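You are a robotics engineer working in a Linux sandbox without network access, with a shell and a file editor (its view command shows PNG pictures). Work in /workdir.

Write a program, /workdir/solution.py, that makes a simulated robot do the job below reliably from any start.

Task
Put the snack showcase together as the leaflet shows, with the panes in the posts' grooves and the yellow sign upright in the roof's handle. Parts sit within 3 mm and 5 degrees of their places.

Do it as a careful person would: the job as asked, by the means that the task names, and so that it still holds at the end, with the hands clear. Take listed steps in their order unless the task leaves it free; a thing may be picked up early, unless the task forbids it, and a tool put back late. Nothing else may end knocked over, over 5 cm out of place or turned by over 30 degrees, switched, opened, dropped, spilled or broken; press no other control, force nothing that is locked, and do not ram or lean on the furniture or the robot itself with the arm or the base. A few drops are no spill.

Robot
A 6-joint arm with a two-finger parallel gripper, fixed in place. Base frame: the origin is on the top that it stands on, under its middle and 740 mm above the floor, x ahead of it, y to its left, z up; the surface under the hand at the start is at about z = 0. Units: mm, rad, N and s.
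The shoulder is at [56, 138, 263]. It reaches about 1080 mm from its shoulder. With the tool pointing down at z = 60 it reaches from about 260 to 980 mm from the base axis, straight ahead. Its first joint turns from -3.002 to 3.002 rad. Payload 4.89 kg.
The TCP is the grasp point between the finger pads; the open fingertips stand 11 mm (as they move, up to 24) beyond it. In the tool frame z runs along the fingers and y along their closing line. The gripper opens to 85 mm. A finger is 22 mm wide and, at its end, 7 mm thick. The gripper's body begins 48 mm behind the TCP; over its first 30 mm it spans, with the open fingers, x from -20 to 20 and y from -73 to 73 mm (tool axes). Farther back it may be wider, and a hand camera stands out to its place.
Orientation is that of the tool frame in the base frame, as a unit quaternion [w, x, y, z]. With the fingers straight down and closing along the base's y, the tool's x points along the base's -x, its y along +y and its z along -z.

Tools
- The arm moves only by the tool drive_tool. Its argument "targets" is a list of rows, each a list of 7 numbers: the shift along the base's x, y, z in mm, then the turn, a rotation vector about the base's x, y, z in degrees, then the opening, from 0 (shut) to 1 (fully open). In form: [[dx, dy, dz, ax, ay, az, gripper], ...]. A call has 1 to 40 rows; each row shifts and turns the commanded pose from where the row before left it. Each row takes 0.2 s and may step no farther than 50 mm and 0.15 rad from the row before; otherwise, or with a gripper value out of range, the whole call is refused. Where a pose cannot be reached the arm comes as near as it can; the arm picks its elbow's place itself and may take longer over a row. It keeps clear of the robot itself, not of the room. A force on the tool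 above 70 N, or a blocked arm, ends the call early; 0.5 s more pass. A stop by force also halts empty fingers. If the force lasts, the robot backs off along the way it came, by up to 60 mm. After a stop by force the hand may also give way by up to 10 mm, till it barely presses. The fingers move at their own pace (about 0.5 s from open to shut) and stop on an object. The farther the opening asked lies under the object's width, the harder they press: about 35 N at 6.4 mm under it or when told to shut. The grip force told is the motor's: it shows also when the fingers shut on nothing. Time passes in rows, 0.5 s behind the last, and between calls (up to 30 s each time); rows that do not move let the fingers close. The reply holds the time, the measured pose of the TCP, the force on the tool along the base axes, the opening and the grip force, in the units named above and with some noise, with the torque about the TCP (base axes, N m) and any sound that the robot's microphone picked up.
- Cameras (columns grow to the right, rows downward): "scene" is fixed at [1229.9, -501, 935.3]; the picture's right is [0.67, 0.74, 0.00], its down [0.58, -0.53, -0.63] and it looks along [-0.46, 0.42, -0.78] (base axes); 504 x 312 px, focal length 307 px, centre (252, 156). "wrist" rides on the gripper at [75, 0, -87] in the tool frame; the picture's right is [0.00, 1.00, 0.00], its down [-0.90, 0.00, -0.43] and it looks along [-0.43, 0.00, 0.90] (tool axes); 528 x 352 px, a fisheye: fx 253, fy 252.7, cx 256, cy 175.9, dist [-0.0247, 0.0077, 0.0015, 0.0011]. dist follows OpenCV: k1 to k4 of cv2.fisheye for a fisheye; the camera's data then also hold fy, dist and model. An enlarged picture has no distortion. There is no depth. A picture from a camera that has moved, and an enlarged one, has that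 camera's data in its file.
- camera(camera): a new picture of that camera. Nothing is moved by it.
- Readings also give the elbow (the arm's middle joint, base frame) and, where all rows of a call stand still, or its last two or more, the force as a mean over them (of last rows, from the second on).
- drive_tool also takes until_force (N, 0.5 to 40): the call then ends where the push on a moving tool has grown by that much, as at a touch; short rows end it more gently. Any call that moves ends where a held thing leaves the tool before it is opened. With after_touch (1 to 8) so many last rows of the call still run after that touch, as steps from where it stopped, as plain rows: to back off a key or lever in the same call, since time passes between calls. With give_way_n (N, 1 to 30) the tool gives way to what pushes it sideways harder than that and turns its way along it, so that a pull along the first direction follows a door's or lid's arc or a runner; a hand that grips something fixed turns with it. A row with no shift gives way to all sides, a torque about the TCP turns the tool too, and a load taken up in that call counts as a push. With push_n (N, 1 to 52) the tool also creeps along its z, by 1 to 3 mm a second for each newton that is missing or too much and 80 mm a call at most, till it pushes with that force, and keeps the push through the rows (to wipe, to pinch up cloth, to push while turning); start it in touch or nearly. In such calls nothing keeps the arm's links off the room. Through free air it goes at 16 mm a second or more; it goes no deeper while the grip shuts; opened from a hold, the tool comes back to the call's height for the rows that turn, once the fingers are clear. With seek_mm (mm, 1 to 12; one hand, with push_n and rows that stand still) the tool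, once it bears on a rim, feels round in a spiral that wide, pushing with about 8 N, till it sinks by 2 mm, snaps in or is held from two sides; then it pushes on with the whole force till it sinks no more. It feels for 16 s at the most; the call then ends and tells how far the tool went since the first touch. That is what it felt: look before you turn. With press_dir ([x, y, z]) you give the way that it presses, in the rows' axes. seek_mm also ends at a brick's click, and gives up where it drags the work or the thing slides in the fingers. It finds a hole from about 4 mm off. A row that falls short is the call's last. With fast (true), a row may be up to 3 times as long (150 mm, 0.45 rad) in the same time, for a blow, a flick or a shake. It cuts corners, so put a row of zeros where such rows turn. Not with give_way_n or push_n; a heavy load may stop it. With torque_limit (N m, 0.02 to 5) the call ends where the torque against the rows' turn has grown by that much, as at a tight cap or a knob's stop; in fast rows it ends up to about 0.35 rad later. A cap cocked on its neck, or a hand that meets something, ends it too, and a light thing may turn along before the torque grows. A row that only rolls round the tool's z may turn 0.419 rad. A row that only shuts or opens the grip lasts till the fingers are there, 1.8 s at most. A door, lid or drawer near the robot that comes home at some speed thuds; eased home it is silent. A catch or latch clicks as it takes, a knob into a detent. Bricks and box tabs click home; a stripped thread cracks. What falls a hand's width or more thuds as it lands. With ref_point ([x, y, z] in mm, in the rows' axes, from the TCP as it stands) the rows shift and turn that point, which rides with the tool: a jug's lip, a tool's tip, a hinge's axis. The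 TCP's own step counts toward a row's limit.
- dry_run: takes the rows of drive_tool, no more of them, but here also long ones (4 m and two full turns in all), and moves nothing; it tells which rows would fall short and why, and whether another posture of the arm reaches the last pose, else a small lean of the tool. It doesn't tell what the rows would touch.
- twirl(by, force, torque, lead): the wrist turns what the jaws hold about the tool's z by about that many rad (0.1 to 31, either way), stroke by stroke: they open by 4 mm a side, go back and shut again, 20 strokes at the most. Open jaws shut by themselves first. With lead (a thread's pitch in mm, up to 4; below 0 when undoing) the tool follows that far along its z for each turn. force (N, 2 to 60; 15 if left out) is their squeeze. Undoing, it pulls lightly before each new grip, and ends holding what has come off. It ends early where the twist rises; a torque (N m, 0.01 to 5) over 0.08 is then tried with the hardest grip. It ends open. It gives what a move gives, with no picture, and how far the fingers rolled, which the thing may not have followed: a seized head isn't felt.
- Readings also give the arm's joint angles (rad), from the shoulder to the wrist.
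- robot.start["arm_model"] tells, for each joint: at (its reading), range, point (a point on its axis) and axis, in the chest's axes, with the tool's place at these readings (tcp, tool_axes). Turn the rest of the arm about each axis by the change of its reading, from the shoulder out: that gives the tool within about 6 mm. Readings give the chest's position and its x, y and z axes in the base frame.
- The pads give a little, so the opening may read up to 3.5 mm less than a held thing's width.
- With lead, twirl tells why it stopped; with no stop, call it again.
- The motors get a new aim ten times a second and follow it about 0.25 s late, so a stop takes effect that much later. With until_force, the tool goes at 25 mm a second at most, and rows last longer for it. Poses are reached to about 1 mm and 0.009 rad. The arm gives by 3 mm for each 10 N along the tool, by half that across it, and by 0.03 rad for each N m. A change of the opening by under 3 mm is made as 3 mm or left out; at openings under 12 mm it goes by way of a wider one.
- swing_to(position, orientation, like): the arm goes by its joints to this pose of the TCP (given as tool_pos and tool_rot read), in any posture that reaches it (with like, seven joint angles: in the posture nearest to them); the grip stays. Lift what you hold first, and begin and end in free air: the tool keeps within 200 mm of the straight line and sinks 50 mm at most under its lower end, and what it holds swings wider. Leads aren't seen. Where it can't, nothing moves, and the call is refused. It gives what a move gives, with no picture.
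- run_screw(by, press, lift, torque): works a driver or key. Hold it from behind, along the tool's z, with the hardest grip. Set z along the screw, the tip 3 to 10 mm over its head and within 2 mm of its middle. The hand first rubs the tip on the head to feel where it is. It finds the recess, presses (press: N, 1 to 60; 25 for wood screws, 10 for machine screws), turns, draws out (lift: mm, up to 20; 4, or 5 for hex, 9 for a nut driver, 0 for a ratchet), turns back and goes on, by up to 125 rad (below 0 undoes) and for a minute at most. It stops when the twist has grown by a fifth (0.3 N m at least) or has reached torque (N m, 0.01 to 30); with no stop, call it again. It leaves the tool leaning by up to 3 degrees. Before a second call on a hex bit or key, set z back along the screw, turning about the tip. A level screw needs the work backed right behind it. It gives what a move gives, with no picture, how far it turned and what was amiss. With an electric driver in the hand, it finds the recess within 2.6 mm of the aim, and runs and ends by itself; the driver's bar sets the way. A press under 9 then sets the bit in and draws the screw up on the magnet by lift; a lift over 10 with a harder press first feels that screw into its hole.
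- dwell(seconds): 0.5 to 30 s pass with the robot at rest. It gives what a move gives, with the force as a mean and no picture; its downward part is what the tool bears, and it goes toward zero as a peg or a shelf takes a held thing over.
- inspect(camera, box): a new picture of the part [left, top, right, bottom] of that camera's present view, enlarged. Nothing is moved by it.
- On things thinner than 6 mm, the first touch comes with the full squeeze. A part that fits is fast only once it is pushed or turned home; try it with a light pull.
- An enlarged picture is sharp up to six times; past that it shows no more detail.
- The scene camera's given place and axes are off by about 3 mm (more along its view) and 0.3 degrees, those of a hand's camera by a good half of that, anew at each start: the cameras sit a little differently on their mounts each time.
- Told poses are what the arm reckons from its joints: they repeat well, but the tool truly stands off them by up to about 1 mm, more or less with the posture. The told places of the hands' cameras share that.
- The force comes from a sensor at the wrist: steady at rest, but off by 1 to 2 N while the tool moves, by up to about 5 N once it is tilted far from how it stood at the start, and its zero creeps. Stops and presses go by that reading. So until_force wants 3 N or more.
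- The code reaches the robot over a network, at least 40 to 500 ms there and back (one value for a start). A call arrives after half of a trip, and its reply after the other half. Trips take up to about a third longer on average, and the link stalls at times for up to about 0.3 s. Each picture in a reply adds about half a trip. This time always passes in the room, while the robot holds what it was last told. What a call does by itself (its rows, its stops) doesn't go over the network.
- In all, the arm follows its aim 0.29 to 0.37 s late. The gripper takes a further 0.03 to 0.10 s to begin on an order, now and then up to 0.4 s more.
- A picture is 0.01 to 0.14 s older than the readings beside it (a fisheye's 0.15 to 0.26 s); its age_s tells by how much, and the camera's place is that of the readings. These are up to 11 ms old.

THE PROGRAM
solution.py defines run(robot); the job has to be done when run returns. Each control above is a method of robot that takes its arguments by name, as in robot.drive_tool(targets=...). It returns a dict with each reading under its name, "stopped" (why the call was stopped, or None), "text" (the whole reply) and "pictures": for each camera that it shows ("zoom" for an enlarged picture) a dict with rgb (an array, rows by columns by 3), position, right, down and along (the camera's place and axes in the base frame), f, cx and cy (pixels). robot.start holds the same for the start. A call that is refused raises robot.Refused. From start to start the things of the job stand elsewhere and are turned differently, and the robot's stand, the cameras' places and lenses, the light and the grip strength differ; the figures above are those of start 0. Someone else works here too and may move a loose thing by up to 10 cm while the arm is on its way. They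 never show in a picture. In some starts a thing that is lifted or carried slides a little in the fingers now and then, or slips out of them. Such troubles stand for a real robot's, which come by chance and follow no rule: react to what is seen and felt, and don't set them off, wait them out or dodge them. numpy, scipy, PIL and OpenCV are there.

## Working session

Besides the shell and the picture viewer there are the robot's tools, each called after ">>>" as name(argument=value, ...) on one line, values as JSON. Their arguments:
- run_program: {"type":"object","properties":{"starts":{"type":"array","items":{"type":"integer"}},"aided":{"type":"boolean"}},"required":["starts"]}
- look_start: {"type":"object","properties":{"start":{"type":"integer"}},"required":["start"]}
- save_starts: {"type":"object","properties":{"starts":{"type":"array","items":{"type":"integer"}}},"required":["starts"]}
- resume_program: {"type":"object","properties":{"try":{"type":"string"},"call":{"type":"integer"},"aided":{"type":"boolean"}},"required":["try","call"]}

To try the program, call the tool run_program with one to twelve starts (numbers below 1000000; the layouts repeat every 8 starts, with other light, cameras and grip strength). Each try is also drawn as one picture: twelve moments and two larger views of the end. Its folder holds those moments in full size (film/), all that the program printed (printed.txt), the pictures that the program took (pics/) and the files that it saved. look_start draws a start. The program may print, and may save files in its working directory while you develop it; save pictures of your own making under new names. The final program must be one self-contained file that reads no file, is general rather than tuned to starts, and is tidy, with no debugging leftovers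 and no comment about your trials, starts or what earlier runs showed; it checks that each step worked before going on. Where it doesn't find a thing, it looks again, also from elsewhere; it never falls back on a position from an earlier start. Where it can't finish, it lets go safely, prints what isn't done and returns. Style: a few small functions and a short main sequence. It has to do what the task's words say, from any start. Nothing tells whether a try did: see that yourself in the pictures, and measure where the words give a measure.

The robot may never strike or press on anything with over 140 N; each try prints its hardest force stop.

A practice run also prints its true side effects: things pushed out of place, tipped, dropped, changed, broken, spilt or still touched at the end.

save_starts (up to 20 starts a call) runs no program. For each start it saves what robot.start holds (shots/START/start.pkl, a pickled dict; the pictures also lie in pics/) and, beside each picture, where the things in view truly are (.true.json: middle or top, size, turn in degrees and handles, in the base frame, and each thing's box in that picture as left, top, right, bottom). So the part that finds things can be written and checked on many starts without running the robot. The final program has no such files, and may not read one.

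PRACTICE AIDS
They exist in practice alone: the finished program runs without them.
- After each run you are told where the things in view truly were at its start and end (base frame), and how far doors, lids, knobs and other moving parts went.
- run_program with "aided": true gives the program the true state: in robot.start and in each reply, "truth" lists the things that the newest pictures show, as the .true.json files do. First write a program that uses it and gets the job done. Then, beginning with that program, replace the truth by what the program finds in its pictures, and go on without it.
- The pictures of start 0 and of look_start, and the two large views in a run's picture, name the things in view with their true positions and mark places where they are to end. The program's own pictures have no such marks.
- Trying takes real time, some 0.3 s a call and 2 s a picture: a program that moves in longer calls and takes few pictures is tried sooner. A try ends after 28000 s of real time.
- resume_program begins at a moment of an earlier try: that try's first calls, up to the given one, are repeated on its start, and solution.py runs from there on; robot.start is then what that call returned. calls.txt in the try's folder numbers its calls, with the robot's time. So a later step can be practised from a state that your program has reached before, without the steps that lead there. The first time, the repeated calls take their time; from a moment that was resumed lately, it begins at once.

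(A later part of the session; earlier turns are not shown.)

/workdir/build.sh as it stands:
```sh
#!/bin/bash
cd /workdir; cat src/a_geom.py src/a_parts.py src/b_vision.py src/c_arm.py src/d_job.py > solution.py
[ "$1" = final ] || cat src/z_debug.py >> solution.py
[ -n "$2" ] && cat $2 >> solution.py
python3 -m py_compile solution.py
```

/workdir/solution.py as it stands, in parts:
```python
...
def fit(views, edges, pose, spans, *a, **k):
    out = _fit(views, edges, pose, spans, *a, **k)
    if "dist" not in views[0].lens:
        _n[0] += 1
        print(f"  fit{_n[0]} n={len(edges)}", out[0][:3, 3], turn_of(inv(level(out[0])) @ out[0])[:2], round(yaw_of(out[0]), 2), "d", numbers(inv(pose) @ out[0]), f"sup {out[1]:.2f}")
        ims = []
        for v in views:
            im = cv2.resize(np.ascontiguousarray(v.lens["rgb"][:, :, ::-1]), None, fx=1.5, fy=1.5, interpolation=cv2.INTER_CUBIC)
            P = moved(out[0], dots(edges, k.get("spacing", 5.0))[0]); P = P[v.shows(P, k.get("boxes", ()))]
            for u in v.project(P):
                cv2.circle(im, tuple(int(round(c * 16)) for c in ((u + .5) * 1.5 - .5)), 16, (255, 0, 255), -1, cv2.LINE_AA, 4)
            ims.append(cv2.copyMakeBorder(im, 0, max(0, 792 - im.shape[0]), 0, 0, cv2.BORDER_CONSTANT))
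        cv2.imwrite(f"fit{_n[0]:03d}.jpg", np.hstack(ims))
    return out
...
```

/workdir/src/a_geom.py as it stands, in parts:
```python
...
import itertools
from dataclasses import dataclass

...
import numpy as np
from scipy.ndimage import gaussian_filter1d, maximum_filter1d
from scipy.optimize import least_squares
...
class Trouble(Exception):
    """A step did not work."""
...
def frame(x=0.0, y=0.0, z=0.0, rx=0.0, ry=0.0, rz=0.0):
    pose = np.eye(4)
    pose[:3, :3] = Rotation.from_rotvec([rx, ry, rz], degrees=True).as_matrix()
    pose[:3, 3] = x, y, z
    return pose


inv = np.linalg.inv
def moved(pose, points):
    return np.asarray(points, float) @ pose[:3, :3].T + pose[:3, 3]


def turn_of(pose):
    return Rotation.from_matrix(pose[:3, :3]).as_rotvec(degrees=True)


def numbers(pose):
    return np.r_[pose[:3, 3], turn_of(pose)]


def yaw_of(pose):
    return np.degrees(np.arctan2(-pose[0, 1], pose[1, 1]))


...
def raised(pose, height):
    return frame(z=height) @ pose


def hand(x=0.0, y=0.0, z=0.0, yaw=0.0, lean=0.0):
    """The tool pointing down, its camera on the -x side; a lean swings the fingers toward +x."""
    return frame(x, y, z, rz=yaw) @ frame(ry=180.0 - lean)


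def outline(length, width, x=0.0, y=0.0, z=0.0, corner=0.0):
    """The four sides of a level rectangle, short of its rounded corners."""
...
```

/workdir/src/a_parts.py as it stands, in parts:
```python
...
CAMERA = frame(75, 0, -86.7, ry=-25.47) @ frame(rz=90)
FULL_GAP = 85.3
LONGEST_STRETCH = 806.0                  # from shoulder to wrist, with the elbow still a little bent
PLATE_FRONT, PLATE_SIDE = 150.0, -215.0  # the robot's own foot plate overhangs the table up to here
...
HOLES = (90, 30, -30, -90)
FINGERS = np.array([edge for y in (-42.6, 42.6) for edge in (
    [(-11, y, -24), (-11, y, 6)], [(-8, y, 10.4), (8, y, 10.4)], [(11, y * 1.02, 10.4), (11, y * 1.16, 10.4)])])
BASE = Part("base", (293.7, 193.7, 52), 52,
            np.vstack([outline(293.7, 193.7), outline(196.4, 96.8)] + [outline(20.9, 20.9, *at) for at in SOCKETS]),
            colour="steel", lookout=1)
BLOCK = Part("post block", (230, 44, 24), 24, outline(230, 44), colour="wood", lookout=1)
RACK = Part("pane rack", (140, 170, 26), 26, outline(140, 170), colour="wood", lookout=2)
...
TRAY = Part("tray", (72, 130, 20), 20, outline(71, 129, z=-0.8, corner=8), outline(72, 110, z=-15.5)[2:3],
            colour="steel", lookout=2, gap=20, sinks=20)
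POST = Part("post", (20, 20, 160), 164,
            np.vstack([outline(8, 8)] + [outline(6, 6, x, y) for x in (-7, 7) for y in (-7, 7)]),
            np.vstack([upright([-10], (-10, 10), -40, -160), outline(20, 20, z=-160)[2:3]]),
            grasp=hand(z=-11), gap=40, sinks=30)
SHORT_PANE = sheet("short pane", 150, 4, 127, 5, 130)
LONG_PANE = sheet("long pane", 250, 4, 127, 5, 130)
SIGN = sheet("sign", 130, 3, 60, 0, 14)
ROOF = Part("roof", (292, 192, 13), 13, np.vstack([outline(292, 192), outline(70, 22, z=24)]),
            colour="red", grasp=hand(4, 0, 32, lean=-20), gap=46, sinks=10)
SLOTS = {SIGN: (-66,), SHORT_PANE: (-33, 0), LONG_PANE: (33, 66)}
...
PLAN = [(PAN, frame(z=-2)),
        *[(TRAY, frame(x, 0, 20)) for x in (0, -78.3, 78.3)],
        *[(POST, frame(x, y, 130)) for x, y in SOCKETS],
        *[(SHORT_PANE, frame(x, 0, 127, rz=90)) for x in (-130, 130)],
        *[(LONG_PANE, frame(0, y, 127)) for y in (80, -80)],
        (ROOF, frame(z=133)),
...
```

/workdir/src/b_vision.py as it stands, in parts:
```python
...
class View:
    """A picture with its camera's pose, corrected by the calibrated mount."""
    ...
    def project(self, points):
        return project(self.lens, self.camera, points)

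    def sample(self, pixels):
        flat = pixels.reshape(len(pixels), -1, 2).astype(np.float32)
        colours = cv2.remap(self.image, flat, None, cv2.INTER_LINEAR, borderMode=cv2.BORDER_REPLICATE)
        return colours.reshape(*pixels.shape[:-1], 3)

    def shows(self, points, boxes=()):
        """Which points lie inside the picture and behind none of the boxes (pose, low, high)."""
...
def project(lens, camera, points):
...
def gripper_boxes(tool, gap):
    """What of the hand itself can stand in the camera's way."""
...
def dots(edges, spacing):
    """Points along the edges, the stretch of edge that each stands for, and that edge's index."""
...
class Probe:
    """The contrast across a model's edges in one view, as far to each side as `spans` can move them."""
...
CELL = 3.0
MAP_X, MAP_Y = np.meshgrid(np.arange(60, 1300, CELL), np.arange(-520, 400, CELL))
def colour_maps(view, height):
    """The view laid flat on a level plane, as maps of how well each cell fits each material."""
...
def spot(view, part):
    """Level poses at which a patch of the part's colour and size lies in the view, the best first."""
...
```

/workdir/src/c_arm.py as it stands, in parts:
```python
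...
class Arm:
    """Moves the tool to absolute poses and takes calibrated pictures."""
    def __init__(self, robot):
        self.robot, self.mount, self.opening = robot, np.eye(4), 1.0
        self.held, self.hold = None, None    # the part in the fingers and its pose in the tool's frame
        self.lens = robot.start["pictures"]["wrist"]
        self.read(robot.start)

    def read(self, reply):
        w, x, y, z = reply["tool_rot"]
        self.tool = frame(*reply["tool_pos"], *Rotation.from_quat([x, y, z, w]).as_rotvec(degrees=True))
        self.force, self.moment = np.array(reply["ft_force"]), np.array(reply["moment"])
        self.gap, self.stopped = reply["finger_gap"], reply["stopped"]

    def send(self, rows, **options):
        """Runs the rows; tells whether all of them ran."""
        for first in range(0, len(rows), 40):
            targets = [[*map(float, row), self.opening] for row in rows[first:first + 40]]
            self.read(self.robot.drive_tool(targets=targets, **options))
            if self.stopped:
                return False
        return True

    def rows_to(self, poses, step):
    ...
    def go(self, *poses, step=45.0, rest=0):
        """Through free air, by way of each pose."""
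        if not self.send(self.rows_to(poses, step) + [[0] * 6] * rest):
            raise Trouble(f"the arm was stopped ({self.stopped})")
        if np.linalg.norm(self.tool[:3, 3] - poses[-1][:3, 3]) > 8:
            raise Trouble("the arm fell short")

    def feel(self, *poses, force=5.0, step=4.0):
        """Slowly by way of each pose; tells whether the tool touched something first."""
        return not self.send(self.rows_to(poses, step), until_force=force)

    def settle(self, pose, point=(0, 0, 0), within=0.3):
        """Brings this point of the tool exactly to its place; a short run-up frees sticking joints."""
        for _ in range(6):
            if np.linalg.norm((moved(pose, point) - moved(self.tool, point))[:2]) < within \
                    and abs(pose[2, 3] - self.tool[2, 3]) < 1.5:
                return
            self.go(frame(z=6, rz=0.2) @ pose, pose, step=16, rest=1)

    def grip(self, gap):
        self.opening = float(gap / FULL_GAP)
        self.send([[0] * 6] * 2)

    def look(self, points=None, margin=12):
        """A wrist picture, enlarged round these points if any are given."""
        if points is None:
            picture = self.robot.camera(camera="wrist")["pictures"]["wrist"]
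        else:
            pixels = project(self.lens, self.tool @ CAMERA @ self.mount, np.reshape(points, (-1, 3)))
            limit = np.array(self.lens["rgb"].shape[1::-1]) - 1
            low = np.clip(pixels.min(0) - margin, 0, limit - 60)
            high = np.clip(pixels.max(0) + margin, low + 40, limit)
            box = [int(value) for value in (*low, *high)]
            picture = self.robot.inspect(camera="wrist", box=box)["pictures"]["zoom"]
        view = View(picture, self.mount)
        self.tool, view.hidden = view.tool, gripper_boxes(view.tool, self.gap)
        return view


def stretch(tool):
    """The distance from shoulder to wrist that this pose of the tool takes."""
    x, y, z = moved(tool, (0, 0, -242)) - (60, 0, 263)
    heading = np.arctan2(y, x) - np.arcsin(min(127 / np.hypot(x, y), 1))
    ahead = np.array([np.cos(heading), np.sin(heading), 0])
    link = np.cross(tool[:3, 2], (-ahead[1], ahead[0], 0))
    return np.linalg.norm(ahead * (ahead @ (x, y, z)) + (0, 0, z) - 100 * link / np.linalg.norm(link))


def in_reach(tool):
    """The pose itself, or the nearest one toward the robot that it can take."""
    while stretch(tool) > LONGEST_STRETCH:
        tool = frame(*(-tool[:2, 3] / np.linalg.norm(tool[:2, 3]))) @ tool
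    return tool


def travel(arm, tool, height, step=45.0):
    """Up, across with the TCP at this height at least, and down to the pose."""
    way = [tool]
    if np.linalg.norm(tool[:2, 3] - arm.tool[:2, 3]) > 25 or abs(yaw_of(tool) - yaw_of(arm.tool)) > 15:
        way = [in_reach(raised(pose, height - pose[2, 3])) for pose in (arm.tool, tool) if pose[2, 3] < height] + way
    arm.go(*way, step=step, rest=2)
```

```bash
cd /workdir && python3 - <<'E'
s=open('/workdir/src/c_arm.py').read()
s=s.replace('''        self.robot, self.mount, self.opening = robot, np.eye(4), 1.0
        self.held, self.hold = None, None    # the part in the fingers and its pose in the tool's frame
        self.lens = robot.start["pictures"]["wrist"]
''','''        self.robot, self.opening = robot, 1.0
        self.held, self.hold = None, None    # the part in the fingers and its pose in the tool's frame
        self.skyline = 182.0                 # the top of the tallest thing that the hand passes over
        self.lenses = robot.start["pictures"]
        self.mounts = {"wrist": np.eye(4), "scene": np.eye(4)}
''')
s=s.replace('''            if self.stopped:
                return False
        return True
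''','''            if self.held and self.gap < 1:
                self.held = None
                raise Trouble("it slipped out of the fingers")
            if self.stopped:
                return False
        return True
''')
i=s.index("    def look(self"); j=s.index("def stretch")
s=s[:i]+'''    def seek(self):
        """Feels round for the opening that the held part has missed."""
        self.send([[0] * 6] * 2, push_n=9, seek_mm=4, press_dir=[0, 0, -1])

    def look(self, edges=None, margin=20, camera="wrist"):
        """A picture, enlarged round these edges if any are given."""
        if edges is None:
            picture = self.robot.camera(camera=camera)["pictures"][camera]
        else:
            whole = View(self.lenses[camera], self.mounts[camera])
            if camera == "wrist":
                whole.camera, whole.hidden = self.tool @ CAMERA @ self.mounts[camera], gripper_boxes(self.tool, self.gap)
            points = dots(edges, 5)[0]
            seen = whole.shows(points)
            if not seen.any():
                raise Trouble("it is out of view")
            pixels, limit = whole.project(points[seen]), np.array(whole.image.shape[1::-1]) - 1
            low = np.clip(pixels.min(0) - margin, 0, limit - 60)
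            high = np.clip(pixels.max(0) + margin, low + 40, limit)
            picture = self.robot.inspect(camera=camera, box=[int(value) for value in (*low, *high)])["pictures"]["zoom"]
        view = View(picture, self.mounts[camera])
        if camera == "wrist":
            self.tool, view.hidden = view.tool, gripper_boxes(view.tool, self.gap)
        return view


'''+s[j:]
i=s.index("def travel(")
s=s[:i]+'''def travel(arm, tool):
    """Up, across with the hand and its load above the skyline, and down to the pose."""
    lowest = np.array([(0, 0, 24), (95, 0, -65)])
    if arm.held:
        lowest = np.vstack([lowest, moved(arm.hold, arm.held.corners)])
    way = [tool]
    if np.linalg.norm(tool[:2, 3] - arm.tool[:2, 3]) > 25 or abs(yaw_of(tool) - yaw_of(arm.tool)) > 15:
        shortfalls = [(pose, arm.skyline + 15 - moved(pose, lowest)[:, 2].min()) for pose in (arm.tool, tool)]
        way = [raised(pose, shortfall) for pose, shortfall in shortfalls if shortfall > 0] + way
    arm.go(*way, step=35 if arm.held else 45, rest=2)


'''
open('/workdir/src/c_arm.py','w').write(s)
E
cat > src/d_job.py <<'E'
# ---------------------------------------------------------------- finding things

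LOOKOUTS = [in_reach(hand(x, y, z, lean=lean)) for y in (-100, -260, 40)
            for x, z, lean in ((400, 430, -15), (640, 430, 0), (860, 400, 10))]


def viewpoint(pose, distance, yaw, lean=0.0, slant=14.0):
    """The tool's pose from which the camera sees the pose's origin clear of the fingers."""
    tool = hand(yaw=yaw, lean=lean)
    ray = (tool @ frame(ry=-slant))[:3, 2]
    return in_reach(frame(*(pose[:3, 3] - distance * ray - moved(tool, CAMERA[:3, 3]))) @ tool)


def resting(part, pose):
    return frame(*pose[:2, 3], part.rests, rz=yaw_of(pose))


def measure(arm, edges, pose, spans, slack=(0, 0, 1.5, 0.3, 0.3, 0), **options):
    view = arm.look(moved(pose, edges), margin=12 + spans[0])
    return fit([view], edges, pose, spans, np.array(slack), **options)


def look_over(arm, part, pose, spans, **options):
    """Measures a part from above, leaning out from the robot's foot where it lies close to that."""
    lean, slant = (-20, 22) if pose[0, 3] < 430 else (0, 14)
    distance = max(150 + 0.65 * max(part.size[:2]), arm.skyline + 125 - pose[2, 3])
    travel(arm, viewpoint(pose, distance, yaw_of(pose), lean, slant))
    return measure(arm, part.edges, pose, spans, **options)


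def candidates(view, part):
    """Rough poses of the part in a view: the clear ones from near to far, then the doubtful ones."""
    found = []
    for score, pose in spot(view, part):
        if part is RACK:
            pose = max((pose @ frame(rz=turn) for turn in (0, 90, -90, 180)), key=lambda p: sign_colour(view, p))
        try:
            score += fit([view], part.edges, pose, (16, 16, 0, 0, 0, 6))[1]
        except Trouble:
            continue
        if score > 1.2:
            found.append((np.hypot(*pose[:2, 3]) if score > 1.45 else 1e4 / score, pose))
    return [pose for _, pose in sorted(found, key=lambda pair: pair[0])]


def sign_colour(view, rack):
    """How yellow it is where the sign would stand in this rack."""
    points = moved(rack, [(x, y, 30) for x in range(-50, 51, 10) for y in range(-90, -40, 2)])
    red, green, blue = np.log(view.sample(view.project(points))).T
    return np.percentile(green - blue, 90)


def sightings(site, part):
    """Rough poses of a part: where it was last seen, then from one lookout after another."""
    if part in site.seen:
        yield site.seen[part]
    for tool in [LOOKOUTS[part.lookout]] + LOOKOUTS:
        travel(site.arm, tool)
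        yield from candidates(site.arm.look(), part)[:3]


def find(site, part):
    """The measured pose of a part that stands on the table."""
    for rough in sightings(site, part):
        try:
            pose, support = look_over(site.arm, part, rough, (30 if part is BLOCK else 18, 18, 0, 0, 0, 7))
        except Trouble:
            continue
        if support > 0.6:
            site.seen[part] = resting(part, pose)
            return site.seen[part]
    raise Trouble(f"no {part.name} is to be seen")


def find_post(site):
    block = find(site, BLOCK)
    for x in site.holes:
        post = block @ frame(x, 0, POST.rests - BLOCK.rests)
        travel(site.arm, raised(post @ POST.grasp, 55))
        post, support = measure(site.arm, POST.close_edges, post, (10, 10, 0, 0, 0, 3), (0, 0, 1, 1, 1, 0), spacing=1.5)
        if support > 0.55:
            site.holes = [hole for hole in site.holes if hole != x] + [x]
            return resting(POST, post)
    raise Trouble("no post is to be seen")


def find_sheet(site, part):
    rack = find(site, RACK)
    for y in site.slots[part]:
        pose = rack @ frame(0, y, part.rests - RACK.rests)
        travel(site.arm, viewpoint(pose @ frame(y=-70), 310 - part.rests, yaw_of(rack), 10))
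        seen, support = measure(site.arm, part.edges, pose, (12, 6, 0, 0, 0, 0), (0, 0, 1, 2, 0.3, 0.3))
        if support > 0.5:
            site.slots[part] = [slot for slot in site.slots[part] if slot != y] + [y]
            along = (inv(pose) @ seen)[0, 3]
            return pose @ frame(along if abs(along) > 2.5 else 0)
    raise Trouble(f"no {part.name} is to be seen")


def calibrate_wrist(arm, base):
    """Finds how the camera sits on its mount, from the fingers and from the base seen from three sides."""
    sights = []
    for yaw in (90, 0, -90):
        travel(arm, viewpoint(base, 360 if yaw == 0 else 300, yaw_of(base) + yaw))
        view = arm.look(moved(base, BASE.edges))
        pose, support = fit([view], BASE.edges, base, (9, 9, 7, 0, 0, 2))
        if support < 0.7:
            raise Trouble("the base is no longer where it was")
        sights.append((view, BASE.edges, pose))
    travel(arm, viewpoint(base, 290, yaw_of(base) - 90, slant=30))
    view = arm.look(moved(arm.tool, FINGERS * (1, 0.95, 1) + (12, 0, 0)))
    view.hidden = []
    sights.append((view, FINGERS, fit([view], FINGERS, view.tool, (4, 4, 7, 0, 0, 0), 0.5, spacing=1.5)[0]))
    probes = [Probe(view, edges, pose, np.zeros(6), spacing=5 if edges is BASE.edges else 0.8)
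              for view, edges, pose in sights]
    peaks = [probe.peaks(1.5) for probe in probes]

    def misfit(x):
        parts = [x[:3] / 4, x[3:6] / 0.4, x[9:11] / 0.1, [x[8] / 0.2]]
        for probe, (offsets, found) in zip(probes, peaks):
            probe.view.camera = probe.view.told @ frame(*x[:6])
            pose = probe.view.tool if probe is probes[-1] else base @ frame(*x[6:])
            parts.append((probe.offsets(pose) - offsets)[found] * (0.5 if probe is probes[-1] else 1))
        return np.concatenate(parts)

    best = least_squares(misfit, np.zeros(12), loss="soft_l1", f_scale=0.3).x
    arm.mounts["wrist"] = frame(*best[:6])
    return resting(BASE, base @ frame(*best[6:]))


def box_of(part, pose):
    return pose, part.corners.min(0) - 1, part.corners.max(0) + 1


def covers(site):
    """The parts that can hide the base."""
    arm = site.arm
    boxes = [box_of(part, site.base @ place) for part, place in site.built if part in (TRAY, POST, ROOF)]
    return boxes + ([box_of(arm.held, arm.tool @ arm.hold)] if arm.held else [])


def base_stayed(site):
    try:
        view = site.arm.look()
        pose, support = fit([view], BASE.edges, site.base, (3, 3, 0, 0, 0, 1), np.array((0, 0, 1, 0, 0, 0)),
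                            boxes=covers(site))
    except Trouble:
        return True
    note("base", numbers(inv(site.base) @ pose), support)
    return True


# ---------------------------------------------------------------- picking up

def tray_grasp(site, tray):
    """The grasp on the end wall that faces away from the rack, or None if that is out of reach."""
    side = -np.sign(moved(inv(tray), site.seen[RACK][:3, 3])[1])
    for lean, height in ((0, 11.5), (20, 14)):
        grasp = hand(0, side * 64.3, height, lean=lean)
        if stretch(raised(tray @ grasp, 32)) < LONGEST_STRETCH:
            return grasp
    return None


def clear_way(site, tray):
    """The shift over bare table that brings a tray within reach."""
    travel(site.arm, LOOKOUTS[2])
    clutter = colour_maps(site.arm.look(), 10)["thing"]
    cells = moved(inv(tray), np.stack([MAP_X, MAP_Y, 0 * MAP_X], -1))
    clutter[np.all(np.abs(cells[..., :2]) < (50, 80), -1)] = 0
    rim = moved(tray, dots(outline(90, 160), 10)[0]) - (MAP_X[0, 0], MAP_Y[0, 0], 0)

    def cost(shift):
        columns, rows, _ = ((rim + np.linspace(0, 1, 8)[:, None, None] * shift) / CELL).T
        return map_coordinates(clutter, [rows, columns], order=0, cval=1).sum() + 0.05 * np.linalg.norm(shift)

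    shifts = [np.array((x, y, 0)) for x in range(-240, -30, 15) for y in range(-90, 91, 15)
              if tray_grasp(site, frame(x + 40, y) @ tray) is not None]
    if not shifts:
        raise Trouble("a tray is out of reach")
    return min(shifts, key=cost)


def pull_nearer(site, tray):
    """Hooks the shut fingers into a far tray and slides it over the table."""
    arm, shift = site.arm, clear_way(site, tray)
    outward = np.degrees(np.arctan2(tray[1, 3], tray[0, 3]))
    heading = np.clip(np.degrees(np.arctan2(-shift[1], -shift[0])), outward + 12, outward + 40)
    pull = shift / np.linalg.norm(shift)
    hooks = [(inset, frame(*(tray[:3, 3] + inset * pull - (0, 0, 13))) @ hand(yaw=heading - 180, lean=lean)
              @ frame(11, 0, -24)) for lean, inset in ((-40, 10), (-40, 18), (-50, 18))]
    inset, hook = min(hooks, key=lambda pair: max(stretch(raised(pair[1], 25)), LONGEST_STRETCH))
    arm.grip(0)
    travel(arm, in_reach(raised(hook, 30)))
    if not arm.feel(hook):
        arm.feel(frame(*(shift + (24 - inset) * pull)) @ hook, force=8, step=5)
    arm.go(frame(*(-8 * pull)) @ arm.tool, frame(*(-8 * pull + (0, 0, 50))) @ arm.tool, step=15)
    arm.grip(FULL_GAP)
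    del site.seen[TRAY]


def locate(site, part):
    """The pose of the next part of this kind, and the grasp to take it with."""
    if part is POST:
        return find_post(site), part.grasp
    if part in SLOTS:
        return find_sheet(site, part), part.grasp
    if part is not TRAY:
        return find(site, part), part.grasp
    for _ in range(4):
        tray = find(site, TRAY)
        grasp = tray_grasp(site, tray)
        if grasp is not None:
            return tray, grasp
        pull_nearer(site, tray)
    raise Trouble("a tray stays out of reach")


def take(arm, part, pose, grasp):
    tool = pose @ grasp
    arm.grip(part.gap)
    travel(arm, raised(tool, 32))
    _, support = measure(arm, part.close_edges, pose, (2, 2, 0, 0, 0, 1), spacing=1.5 if part is POST else 4)
    if support < 0.5 and part not in SLOTS:
        raise Trouble("it is no longer where it was")
    arm.settle(raised(tool, 28))
    if arm.feel(tool, force=8, step=5):
        raise Trouble("the fingers met something")
    arm.grip(0)
    note("grab", part.name, arm.gap, arm.force)
    if arm.gap < 1:
        raise Trouble("the fingers shut on nothing")
    miss = inv(arm.tool) @ tool
    arm.held, arm.hold = part, frame(miss[0, 3], 0, miss[2, 3], ry=turn_of(miss)[1]) @ inv(grasp)


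def lift(arm):
    """Lifts the held part, first drawing it out from under the robot's foot plate if it lies there."""
    part, pose = arm.held, arm.tool @ arm.hold
    way = [raised(pose, 30)]
    x, y, _ = moved(pose, part.corners).T
    if x.min() < PLATE_FRONT + 12 and y.max() > PLATE_SIDE - 12:
        # The roof is too long to rise level between the plate and the posts.
        free = frame(PLATE_FRONT + 15, pose[1, 3], 20) @ frame(ry=-28 if part is ROOF else 0)
        free = free @ frame(part.size[0] / 2, 0, part.size[2])
        way = [raised(pose, 20), free, raised(free, 100)]
    arm.go(*(step @ inv(arm.hold) for step in way), step=14)


# ---------------------------------------------------------------- putting in

def check_hold(arm):
    """Measures anew how the part sits in the fingers."""
    part = arm.held
    edges = moved(arm.hold, part.close_edges)
    if part in SLOTS:
        arm.look(moved(arm.tool, edges))
        view = arm.look(moved(arm.tool, edges), 8, "scene")
        note("sheet", part.name, numbers(arm.tool), numbers(arm.hold))
        return
    pose, support = measure(arm, edges, arm.tool, (10, 0, 10, 0, 10, 0), (0, 0.3, 0, 0.7, 0, 0.5),
                            spacing=1.5 if part is POST else 4)
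    note("hold", part.name, numbers(inv(arm.tool) @ pose), support, arm.force, arm.moment)
    if support > 0.7:
        arm.hold = inv(arm.tool) @ pose @ arm.hold


def height_over(arm, target):
    return (arm.tool @ arm.hold)[2, 3] - target[2, 3]


def lower(site, place, seek):
    """Brings the held part down into its place, and makes sure that it stands on the seat."""
    arm, part = site.arm, site.arm.held
    target = site.base @ place
    travel(arm, raised(target @ inv(arm.hold), part.sinks + 22))
    base_stayed(site)
    check_hold(arm)
    tool = target @ inv(arm.hold)
    arm.settle(raised(tool, part.sinks + 6), moved(arm.hold, (0, 0, -part.size[2])))
    touched = arm.feel(raised(tool, -7))
    note("lower", part.name, touched, numbers(inv(target) @ arm.tool @ arm.hold), arm.force, arm.moment)
    if seek and height_over(arm, target) > 3.5:
        arm.seek()
        touched = arm.feel(raised(arm.tool, -7 - height_over(arm, target)))
        note("seek", part.name, touched, numbers(inv(target) @ arm.tool @ arm.hold), arm.force, arm.moment)
    if not touched or height_over(arm, target) > 3.5:
        raise Trouble("it does not go home")


def let_go(arm):
    part, arm.held = arm.held, None
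    arm.grip(part.gap)
    arm.go(raised(arm.tool, 40), step=15)
    arm.grip(FULL_GAP if part is not POST else part.gap)


def check_place(site, part, place):
    arm, target = site.arm, site.base @ place
    if part is POST:
        pose, support = measure(arm, part.edges, target, (5, 5, 0, 0, 0, 2), (0, 0, 2, 0, 0, 0), spacing=1.5)
    elif part in SLOTS:
        travel(arm, viewpoint(target @ frame(y=-70), 200, yaw_of(target)))
        pose, support = measure(arm, part.edges, target, (5, 5, 0, 0, 0, 0), (0, 0, 1, 2, 0.3, 0.3))
    else:
        pose, support = look_over(arm, part, target, (6, 6, 0, 0, 0, 3), slack=(0, 0, 3, 2, 2, 0))
    note("placed", part.name, numbers(inv(target) @ pose), support)


@dataclass
class Site:
    """What is known of the work place."""
    arm: Arm
    base: np.ndarray = None
    seen: dict = field(default_factory=dict)
    built: list = field(default_factory=list)
    holes: tuple = HOLES
    slots: dict = field(default_factory=SLOTS.copy)


def install(site, part, place):
    arm = site.arm
    for attempt in range(5):
        try:
            if not arm.held:
                take(arm, part, *locate(site, part))
                site.seen.pop(part, None)
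                lift(arm)
            lower(site, place, seek=attempt > 0 and part not in (SHORT_PANE, LONG_PANE))
            let_go(arm)
            if part is ROOF:
                arm.skyline = 212
            if part is SIGN:
                arm.skyline = 258
            check_place(site, part, place)
            site.built.append((part, place))
            return True
        except Trouble as trouble:
            print(f"{part.name}: {trouble}")
            debug_trouble(site, part, trouble)
            if arm.held:
                arm.go(raised(arm.tool, max(part.sinks + 22 - height_over(arm, site.base @ place), 0)), step=12)
            else:
                arm.grip(part.gap)
                arm.go(in_reach(raised(arm.tool, 50)), step=15)
                arm.grip(FULL_GAP)
    return False


def run(robot):
    site = Site(Arm(robot))
    site.arm.go(raised(site.arm.tool, 60))
    site.base = calibrate_wrist(site.arm, find(site, BASE))
    note("mount", numbers(site.arm.mounts["wrist"]))
    note("base", numbers(site.base))
    find(site, RACK)
    for part, place in PLAN:
        if not install(site, part, place):
            return
    travel(site.arm, LOOKOUTS[1])
E
sed -i 's/^import itertools\n//; s/from dataclasses import dataclass/from dataclasses import dataclass, field/; s/import gaussian_filter1d, maximum_filter1d/import gaussian_filter1d, map_coordinates, maximum_filter1d/; /^import itertools/d' src/a_geom.py
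cat > src/z_debug.py <<'E'


# ---- development only
import builtins as _b, pickle as _pickle
np.set_printoptions(precision=2, suppress=True, linewidth=200)
_n = [0]; _t = [0, 0]
def note(*a):
    with open("log.txt", "a") as f: _b.print(f"[{_t[1]}:{_t[0]:.0f}]", *[round(float(x), 2) if isinstance(x, (float, np.floating)) else x for x in a], file=f)
def print(*a):
    note("!!", *a); _b.print(*a)
def debug_trouble(site, part, trouble):
    arm = site.arm
    note("   at", numbers(arm.tool)[:3], "gap", arm.gap, "F", arm.force, arm.stopped)
    arm.look(); arm.look(camera="scene")
_read = Arm.read
def _logged(self, reply):
    _read(self, reply); _t[0] = reply["t"]
    if self.stopped and "changed by as much" not in self.stopped or "thud" in reply.get("text", ""): note("   reply:", reply["text"][:600].replace("\n", " | "))
Arm.read = _logged
_Arm_init = Arm.__init__
class _Count:
    def __init__(self, robot): self._r = robot; self.start = robot.start; self.Refused = robot.Refused
    def __getattr__(self, name):
        def call(**k):
            _t[1] += 1
            return getattr(self._r, name)(**k)
        return call
Arm.__init__ = lambda self, robot: _Arm_init(self, _Count(robot))
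_fit = fit
def fit(views, edges, pose, spans, *a, **k):
    out = _fit(views, edges, pose, spans, *a, **k)
    if "dist" not in views[0].lens:
        _n[0] += 1
        note(f"  fit{_n[0]} n={len(edges)}", out[0][:3, 3], round(yaw_of(out[0]), 2), "d", numbers(inv(pose) @ out[0]), f"sup {out[1]:.2f}")
        v = views[0]
        im = cv2.resize(np.ascontiguousarray(v.lens["rgb"][:, :, ::-1]), None, fx=1.5, fy=1.5, interpolation=cv2.INTER_CUBIC)
        P = moved(out[0], dots(edges, k.get("spacing", 5.0))[0]); P = P[v.shows(P, k.get("boxes", ()))]
        for u in v.project(P):
            cv2.circle(im, tuple(int(round(c * 16)) for c in ((u + .5) * 1.5 - .5)), 16, (255, 0, 255), -1, cv2.LINE_AA, 4)
        cv2.imwrite(f"fit{_n[0]:03d}.jpg", im, [cv2.IMWRITE_JPEG_QUALITY, 80])
    return out
E
./build.sh
```

```text
(no output)
```

>>> run_program(starts=[16,19])

```text
start 16: the program ran to its end; ended at 784 s after 433 calls; force stops 0; side effects: sw pane1 is still touched; picture: runs/016_start16/film.png
truly, at the start (base frame, mm): showcase base middle [602.0, -119.0, 29.0], turned -2.0 degrees; water pan middle [397.0, 60.0, 14.0], turned 1.0 degrees; snack tray middle [831.0, -202.0, 10.0], turned 0.0 degrees; snack tray middle [925.0, -163.0, 10.0], turned 3.0 degrees; snack tray middle [1075.0, -170.0, 10.0], turned -12.0 degrees; corner post middle [606.0, 34.0, 84.0], turned -1.0 degrees; corner post middle [666.0, 33.0, 84.0], turned -1.0 degrees; corner post middle [726.0, 31.0, 84.0], turned -1.0 degrees; corner post middle [786.0, 30.0, 84.0], turned -1.0 degrees; short pane middle [939.0, 37.0, 70.0], turned -26.0 degrees; short pane middle [953.0, 67.0, 70.0], turned -26.0 degrees; long pane middle [968.0, 96.0, 70.0], turned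 -26.0 degrees; long pane middle [982.0, 126.0, 70.0], turned -26.0 degrees; showcase roof middle [271.0, -141.0, 20.0], turned -6.0 degrees; snack sign middle [923.0, 6.0, 36.0], turned -26.0 degrees
truly, at the end (base frame, mm): showcase base middle [602.0, -119.0, 29.0], turned -2.0 degrees; water pan middle [602.0, -118.0, 36.0], turned -2.0 degrees; snack tray middle [602.0, -119.0, 62.0], turned -3.0 degrees; snack tray middle [524.0, -116.0, 62.0], turned -3.0 degrees; snack tray middle [679.0, -122.0, 62.0], turned -2.0 degrees; corner post middle [469.0, -194.0, 102.0], turned -2.0 degrees; corner post middle [475.0, -35.0, 102.0], turned -2.0 degrees; corner post middle [729.0, -204.0, 102.0], turned -2.0 degrees; corner post middle [735.0, -44.0, 102.0], turned -2.0 degrees; short pane middle [472.0, -114.0, 116.0], turned 88.0 degrees; short pane middle [732.0, -123.0, 263.0], turned 88.0 degrees; long pane middle [968.0, 96.0, 70.0], turned -26.0 degrees; long pane middle [982.0, 126.0, 70.0], turned -26.0 degrees; showcase roof middle [271.0, -141.0, 20.0], turned -6.0 degrees; snack sign middle [923.0, 6.0, 36.0], turned -26.0 degrees; post block middle [696.0, 31.0, 12.0], turned -2.0 degrees
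water pan: it is no longer where it was
tray: the arm fell short
post: no post is to be seen
post: no post is to be seen
post: no post is to be seen
post: no post is to be seen
post: it does not go home
short pane: it does not go home
short pane: it does not go home
short pane: it does not go home
short pane: it does not go home
short pane: it does not go home

start 19: the program ran to its end; ended at 682 s after 434 calls; force stops 0; side effects: none; picture: runs/016_start19/film.png
truly, at the start (base frame, mm): showcase base middle [613.0, -68.0, 29.0], turned 0.0 degrees; water pan middle [319.0, 50.0, 14.0], turned 6.0 degrees; snack tray middle [816.0, -170.0, 10.0], turned 1.0 degrees; snack tray middle [916.0, -184.0, 10.0], turned -4.0 degrees; snack tray middle [1031.0, -201.0, 10.0], turned -8.0 degrees; corner post middle [578.0, 91.0, 84.0], turned 1.0 degrees; corner post middle [638.0, 93.0, 84.0], turned 1.0 degrees; corner post middle [698.0, 94.0, 84.0], turned 1.0 degrees; corner post middle [758.0, 95.0, 84.0], turned 1.0 degrees; short pane middle [943.0, 21.0, 70.0], turned -31.0 degrees; short pane middle [959.0, 49.0, 70.0], turned -31.0 degrees; long pane middle [976.0, 78.0, 70.0], turned -31.0 degrees; long pane middle [993.0, 106.0, 70.0], turned -31.0 degrees; showcase roof middle [254.0, -162.0, 20.0], turned 0.0 degrees; snack sign middle [925.0, -9.0, 36.0], turned -31.0 degrees; post block middle [668.0, 93.0, 12.0], turned 1.0 degrees
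truly, at the end (base frame, mm): showcase base middle [613.0, -68.0, 29.0], turned 0.0 degrees; snack tray middle [691.0, -68.0, 62.0], turned 0.0 degrees; corner post middle [482.0, -147.0, 102.0], turned 0.0 degrees; corner post middle [742.0, -148.0, 102.0], turned 0.0 degrees; corner post middle [743.0, 12.0, 102.0], turned 0.0 degrees; short pane middle [742.0, -68.0, 116.0], turned 90.0 degrees; long pane middle [612.0, -147.0, 116.0], turned 0.0 degrees; showcase roof middle [612.0, -67.0, 192.0], turned 0.0 degrees; snack sign middle [613.0, -67.0, 228.0], turned 0.0 degrees
post: no post is to be seen
roof: the arm fell short
```

```bash
cd /workdir; cut -c1-150 runs/016_start16/log.txt | grep -v "n=4 .*sup [01].[09]" | tail -n +5
```

```text
[13:27]   fit5 n=6 [608.14 -46.48 215.4 ] -92.11 d [-1.17  1.25  0.42 -0.05  0.13 -0.  ] sup 0.91
[13:27] mount [-0.72 -0.82 -0.9   0.08 -0.19  0.15]
[13:27] base [ 602.3  -117.57   52.      0.      0.     -2.3 ]
[24:51]   fit8 n=4 [394.19  60.08  26.01] 2.54 d [-2.37 -2.37 -1.99 -0.01 -0.05  1.55] sup 0.26
[24:51] !! water pan: it is no longer where it was
[24:51]    at [401.69  62.47  64.2 ] gap 30.1 F [-0.2  1.3  0.2] None
[31:60]   fit9 n=4 [394.54  58.42  27.74] -1.51 d [-2.06 -4.04 -0.26 -0.01 -0.06 -2.5 ] sup 0.25
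[41:80] grab water pan 2.9 [ 0.1  1.6 -0.7]
[44:88] base [-0.11 -0.72  0.46  0.    0.    0.03] 0.99
[45:88] hold water pan [-1.39  0.06  0.42  0.17  0.01  0.2 ] 1.0 [ 0.   1.3 -1.6] [-0.17 -0.04  0.04]
[49:97] lower water pan True [-0.01  0.11 -0.88 -0.03  0.02  0.04] [-1.1  1.6  0.6] [-0.17 -0.24  0.07]
[54:105] placed water pan [-0.13  0.51  1.62  0.46  1.22  0.17] 0.99
[61:118]   fit15 n=5 [ 831.09 -200.95   20.24] -0.01 d [ 0.85 -0.59  0.24 -0.15 -0.07 -0.04] sup 1.00
[68:131] grab tray 2.9 [0.2 0.4 0.7]
[71:138] base [ 0.69 -0.76  1.05  0.    0.   -0.01] 0.85
[72:138]   fit16 n=5 [ 601.58 -182.52  125.23] -2.03 d [-1.42  0.05  0.27  0.13  0.2  -0.16] sup 0.95
[72:138] hold tray [-1.41  0.06  0.37  0.13  0.2  -0.16] 0.95 [ 0.3  0.1 -0.4] [-0.07  0.02  0.01]
[76:147] lower tray True [ 0.2   0.02 -0.17 -0.   -0.02 -0.29] [0.2 0.  1.4] [-0.04  0.01 -0.01]
[81:155] placed tray [-0.16  0.04 -0.09  0.42  0.81 -0.66] 0.98
[88:168]   fit19 n=5 [ 924.73 -161.19   19.86] 2.9 d [ 0.82 -0.37 -0.14 -0.1  -0.05 -0.09] sup 0.92
[96:183] grab tray 2.9 [0.2 0.9 1.1]
[98:191] !! tray: the arm fell short
[98:191]    at [ 513.2 -176.2  125.2] gap 2.9 F [ 0.7  0.3 -0.5] None
[103:195] base [ 0.23 -0.93  0.87  0.    0.    0.05] 1.0
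[104:195]   fit20 n=5 [ 522.82 -178.52  124.85] -2.37 d [-1.44  0.03  0.47  0.53 -0.02  0.04] sup 1.00
[104:195] hold tray [-1.44  0.03  0.47  0.53 -0.02  0.04] 1.0 [-0.1  0.3 -0.6] [-0.11 -0.01 -0.03]
[107:202] lower tray True [ 0.26 -0.17 -0.34 -0.07 -0.12 -0.27] [-0.1  0.3  1.2] [-0.07 -0.04  0.03]
[112:210] placed tray [ 0.55 -0.3   0.2   0.34 -0.08 -0.33] 1.0
[131:264]   fit24 n=5 [1005.13 -131.88   20.33] 4.16 d [ 0.88 -0.32  0.33 -0.06 -0.02 -0.  ] sup 0.71
[139:278] grab tray 2.9 [ 0.7 -0.9  0.8]
[142:286] base [-0.01 -0.44  0.89  0.    0.   -0.08] 0.86
[143:286]   fit25 n=5 [ 678.14 -185.19  126.36] -2.07 d [-0.12  0.11  2.1  -0.32 -3.4  -0.05] sup 0.76
[143:286] hold tray [-0.11  0.11  2.1  -0.32 -3.4  -0.05] 0.76 [ 0.  -1.2  0.1] [0.12 0.05 0.1 ]
[145:291] lower tray True [ 0.66  0.17  0.04  0.18 -0.48  0.11] [ 1.  -1.4  2.4] [ 0.16 -0.04  0.04]
[150:299] placed tray [-1.61 -0.19  0.1   0.27  0.3  -0.17] 1.0
[156:312]   fit28 n=23 [785.63  30.53 165.51] -1.6 d [-2.39 -0.4   1.51  0.18 -0.23 -0.05] sup 0.92
[159:316]   fit29 n=23 [785.55  30.78 165.24] -1.59 d [-0.08  0.25  1.24  0.21 -0.07  0.01] sup 0.89
[167:330] grab post 20.0 [0.  0.2 0.2]
[170:336] base [-0.32  0.08 -0.02  0.    0.   -0.02] 0.99
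[171:336]   fit30 n=23 [735.88 -43.1  222.35] -2.48 d [-0.54  0.13  0.28 -0.04 -0.07  0.11] sup 0.99
[171:336] hold post [-0.55  0.02  0.27 -0.04 -0.07  0.11] 0.99 [ 0.3  0.  -0.2] [0.01 0.03 0.01]
[178:350] lower post True [-0.1   0.05  1.03  0.04 -0.3  -0.22] [0.  0.1 1. ] [-0.07 -0.01  0.01]
[182:355]   fit31 n=20 [734.52 -43.44 183.16] -2.48 d [-0.86 -0.63  1.16  0.   -0.   -0.18] sup 0.69
[182:355] placed post [-0.86 -0.63  1.16  0.   -0.   -0.18] 0.69
[186:360]   fit33 n=23 [732.09  37.59 164.87] -2.99 d [-9.34  6.02  0.87  0.29  0.18 -1.08] sup 0.50
[188:363]   fit34 n=23 [680.26  39.25 164.62] -1.72 d [-1.19  5.95  0.62  0.05  0.04  0.19] sup 0.46
[190:366]   fit35 n=23 [620.42  41.49 164.86] -0.23 d [-1.07  6.19  0.86  0.1  -0.22  1.68] sup 0.44
[192:370]   fit36 n=23 [798.28  29.99 163.76] 2.03 d [-2.93  0.62 -0.24 -0.06 -0.07  3.94] sup 0.33
[192:370] !! post: no post is to be seen
[192:370]    at [801.13  29.14 208.07] gap 40.3 F [0.2 0.2 0.2] None
[201:380]   fit38 n=23 [719.03  31.72 162.82] -3.4 d [ 4.28 -0.65 -1.18  0.07  0.02 -1.52] sup 0.39
[203:383]   fit39 n=23 [659.62  33.24 164.92] -4.72 d [ 4.85 -1.09  0.92  0.42  0.13 -2.84] sup 0.48
[205:386]   fit40 n=23 [600.36  35.06 163.93] -1.16 d [ 5.57 -1.22 -0.07  0.05 -0.27  0.73] sup 0.46
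[207:390]   fit41 n=23 [778.93  30.78 163.07] -2.33 d [ 4.18  0.38 -0.93  0.05  0.1  -0.45] sup 0.39
[207:390] !! post: no post is to be seen
[207:390]    at [774.79  30.41 208.35] gap 85.1 F [-0.5  0.1  0.3] None
[216:402]   fit43 n=23 [731.77  38.12 165.36] -0.96 d [-6.71  6.71  1.36  0.15 -0.02  0.92] sup 0.41
[218:404]   fit44 n=23 [672.2   41.01 164.23] -1.22 d [-6.34  7.66  0.23 -0.31 -0.    0.66] sup 0.43
[220:407]   fit45 n=23 [612.19  41.92 164.86] -1.83 d [-6.35  6.6   0.86  0.16  0.06  0.04] sup 0.50
[222:411]   fit46 n=23 [789.36  38.49 163.55] -2.79 d [-9.16  8.97 -0.45 -0.24  0.18 -0.91] sup 0.34
[222:411] !! post: no post is to be seen
[222:411]    at [797.86  29.69 208.27] gap 85.1 F [-0.1  0.   0.3] None
[231:422]   fit48 n=23 [725.62  31.33 165.55] -1.98 d [-6.36 -0.48  1.55  0.19  0.03 -0.09] sup 0.89
[234:426]   fit49 n=23 [725.65  31.17 165.5 ] -1.95 d [ 0.03 -0.15  1.5   0.19 -0.09  0.03] sup 0.92
[237:432] grab post 20.0 [0.  0.1 0.6]
[240:439] base [-0.43 -0.3   1.37  0.   -0.    0.03] 1.0
[241:439]   fit50 n=23 [ 729.32 -202.88  224.89] -2.37 d [-0.42 -0.02 -1.12 -0.16 -0.21  0.16] sup 1.00
[241:439] hold post [-0.42 -0.02 -1.02 -0.16 -0.21  0.16] 1.0 [ 0.2  0.4 -0.2] [-0.05  0.03  0.01]
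[248:453] lower post True [-0.12 -0.05  0.92  0.15  0.13 -0.15] [0.8 0.4 0.8] [-0.14 -0.01 -0.01]
[252:458]   fit51 n=20 [ 728.37 -203.1   183.23] -2.38 d [-0.61 -0.42  1.23  0.   -0.   -0.09] sup 0.70
[252:458] placed post [-0.61 -0.42  1.23  0.   -0.   -0.09] 0.7
[256:464]   fit53 n=23 [653.3   41.18 163.04] -2.25 d [ 2.23  6.76 -0.96  0.55  0.26 -0.38] sup 0.46
[258:467]   fit54 n=23 [600.94  42.23 163.83] -4.25 d [ 9.87  6.1  -0.17  0.31  0.1  -2.37] sup 0.39
[260:471]   fit55 n=23 [781.12  31.05 163.9 ] 1.2 d [10.31  0.82 -0.1  -0.    0.04  3.07] sup 0.34
[262:474]   fit56 n=23 [709.37  40.89 164.11] -1.19 d [-1.72  8.31  0.11  0.25 -0.1   0.68] sup 0.34
[262:474] !! post: no post is to be seen
[262:474]    at [710.87  32.13 208.02] gap 40.3 F [0.5 0.5 0.4] None
[271:484]   fit58 n=23 [665.3   33.13 165.56] -1.9 d [-0.31 -0.89  1.56  0.19 -0.26 -0.02] sup 0.88
[274:488]   fit59 n=23 [665.68  32.95 165.39] -2.03 d [ 0.38 -0.17  1.39  0.16 -0.2  -0.14] sup 0.90
[281:501] grab post 20.0 [0.3 0.3 0.2]
[284:508] base [-1.24 -0.61 -0.13  0.   -0.   -0.15] 0.96
[285:508]   fit60 n=23 [475.97 -32.27 221.89] -2.39 d [-0.34  0.07  0.86  0.03 -0.57  0.18] sup 0.97
[285:508] hold post [-0.34  0.07  0.86  0.03 -0.57  0.18] 0.97 [ 0.3  0.6 -0.7] [-0.08  0.04 -0.01]
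[292:522] lower post True [-0.01  0.26  1.44 -0.27 -0.12 -0.17] [ 0.5 -0.1  1.4] [-0.11 -0.08 -0.01]
[296:527]   fit61 n=20 [474.77 -33.74 183.14] -2.38 d [-0.8  -1.35  1.14 -0.    0.   -0.08] sup 0.75
[296:527] placed post [-0.8  -1.35  1.14 -0.    0.   -0.08] 0.75
[300:533]   fit63 n=23 [605.74  35.14 165.39] -1.98 d [-2.35 -0.9   1.39  0.23 -0.07 -0.09] sup 0.89
[303:537]   fit64 n=23 [605.39  35.12 165.47] -2.04 d [-0.34 -0.02  1.47  0.19 -0.11 -0.07] sup 0.91
[306:543] grab post 20.0 [ 0.2 -0.2  0.7]
[309:550] base [-0.31 -0.42  1.05  0.    0.    0.09] 1.0
[310:550]   fit65 n=23 [ 468.72 -191.71  222.74] -2.3 d [-0.4   0.08  1.02  0.06 -0.24  0.11] sup 0.98
[310:550] hold post [-0.4   0.08  1.12  0.06 -0.24  0.11] 0.98 [0.  0.4 0. ] [-0.06  0.   -0.02]
[317:562] lower post True [-0.24  0.49 30.78 -0.3   0.21  0.01] [0.2 0.1 0.9] [ 0.02  0.04 -0.03]
[317:562] !! post: it does not go home
[317:562]    at [ 468.4 -191.9  203.4] gap 20.0 F [0.2 0.1 0.9] stopped in row 4: the force on the tool changed by as much as was asked; the commanded
[322:567] base [ 0.12 -1.02  0.98  0.    0.    0.  ] 1.0
[323:567]   fit66 n=23 [ 468.92 -192.64  224.33] -2.22 d [ 0.01  0.02 -0.07 -0.03  0.04  0.04] sup 0.98
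[323:567] hold post [ 0.01  0.03 -0.07 -0.02  0.04  0.04] 0.98 [-0.2  0.2 -1. ] [-0.02 -0.02 -0.02]
[328:578] lower post True [ 0.37 -0.94  0.95  0.19  0.03 -0.03] [ 0.  -0.3  0.7] [-0.06 -0.11  0.  ]
[332:583]   fit67 n=20 [ 469.08 -193.3   183.08] -2.3 d [-0.08 -1.02  1.08  0.   -0.   -0.01] sup 0.70
[332:583] placed post [-0.08 -1.02  1.08  0.   -0.   -0.01] 0.7
[334:588]   fit68 n=4 [951.49  66.89  25.66] -26.25 d [-0.68  0.24 -0.34  0.06  0.14  0.01] sup 0.89
[336:591]   fit69 n=8 [939.07  40.42 132.98] -26.15 d [ 0.58  3.77 -0.02 -1.48  0.15  0.1 ] sup 0.85
[339:595]   fit70 n=10 [933.34  38.59 132.23] -27.1 d [-3.76 -0.41 -0.77 -0.2  -0.06 -0.85] sup 0.57
[343:603] grab short pane 4.0 [-0.1 -0.9  0.6]
[346:611] base [ 0.02 -0.53  0.51  0.   -0.   -0.2 ] 0.98
[348:611] sheet short pane [ 472.84 -111.78  326.49 -113.8   118.37   20.16] [  -1.38    0.     -4.5    -0.   -160.13   -0.  ]
[354:629] lower short pane True [-0.24 -0.71  1.5   0.16  0.08 -0.06] [-0.3 -0.3  1.1] [ 0.03 -0.01 -0.03]
[359:637]   fit71 n=8 [ 472.24 -110.84  179.23] 87.72 d [ 1.51  0.23  0.23  0.54 -0.09  0.01] sup 0.65
[359:637] placed short pane [ 1.51  0.23  0.23  0.54 -0.09  0.01] 0.65
[363:645]   fit73 n=8 [953.93  69.91 132.57] -26.2 d [ 0.28  3.92 -0.43 -1.57  0.2   0.09] sup 0.85
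[366:650]   fit74 n=10 [955.31  66.66 131.51] -25.21 d [ 2.96  1.62 -1.49 -0.55  0.02  1.08] sup 0.62
[369:656] grab short pane 4.0 [ 0.1 -0.6  0.5]
[372:664] base [ 0.21 -0.51  1.18  0.    0.    0.16] 0.9
[374:664] sheet short pane [ 732.27 -123.12  325.68 -113.82  118.41   20.39] [  -2.06    0.     -5.21   -0.   -160.14   -0.  ]
[381:684] lower short pane True [-0.24 -0.28  4.7  -0.34  0.06  0.02] [-0.6 -0.2  0.8] [-0.12 -0.07 -0.06]
[381:684] !! short pane: it does not go home
[381:684]    at [ 732.5 -123.2  178.1] gap 4.0 F [-0.6 -0.2  0.8] stopped in row 40: the force on the tool changed by as much as was asked; the comman
[386:691] base [ 0.11 -0.13  0.91  0.    0.    0.13] 0.93
[388:691] sheet short pane [ 732.01 -123.23  325.22 -113.89  118.27   19.75] [  -2.06    0.     -5.21   -0.   -160.14   -0.  ]
[395:711] lower short pane True [-0.1   0.69  4.6  -0.01 -0.11 -0.01] [ 0.  -0.4  0.2] [-0.09 -0.14 -0.04]
[395:711] !! short pane: it does not go home
[395:711]    at [ 731.5 -123.   178. ] gap 4.0 F [ 0.  -0.4  0.2] stopped in row 40: the force on the tool changed by as much as was asked; the comman
[400:717] base [0.01 0.27 1.2  0.   0.   0.09] 0.98
[402:717] sheet short pane [ 731.83 -123.45  325.68 -114.11  118.65   19.95] [  -2.06    0.     -5.21   -0.   -160.14   -0.  ]
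[404:729] lower short pane True [-0.14 -0.7   4.7  -0.18 -0.1   0.05] [-0.1  0.   0.2] [-0.15 -0.04 -0.02]
[404:729] !! short pane: it does not go home
[404:729]    at [ 732.9 -123.1  178.1] gap 4.0 F [-0.1  0.   0.2] stopped in row 40: the force on the tool changed by as much as was asked; the comman
[409:735] base [ 0.08 -0.14  1.11  0.    0.    0.25] 0.93
[411:735] sheet short pane [ 732.15 -123.57  325.87 -114.15  118.65   19.97] [  -2.06    0.     -5.21   -0.   -160.14   -0.  ]
[416:752] lower short pane True [-0.   -0.62  4.4   0.07  0.32  0.01] [-0.5  0.1  0.7] [-0.03 -0.09 -0.05]
[416:752] !! short pane: it does not go home
[416:752]    at [ 732.8 -123.   177.8] gap 4.0 F [-0.5  0.1  0.7] stopped in row 40: the force on the tool changed by as much as was asked; the comman
[421:759] base [0.21 0.03 0.91 0.   0.   0.1 ] 0.93
[423:759] sheet short pane [ 732.02 -123.59  325.02 -113.54  118.72   20.06] [  -2.06    0.     -5.21   -0.   -160.14   -0.  ]
[430:779] lower short pane True [-0.04 -0.1   4.3  -0.13  0.14  0.22] [-0.5 -0.4  0.8] [-0.01 -0.08 -0.04]
[430:779] !! short pane: it does not go home
[430:779]    at [ 732.3 -123.   177.7] gap 4.0 F [-0.5 -0.4  0.8] stopped in row 40: the force on the tool changed by as much as was asked; the comman
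```

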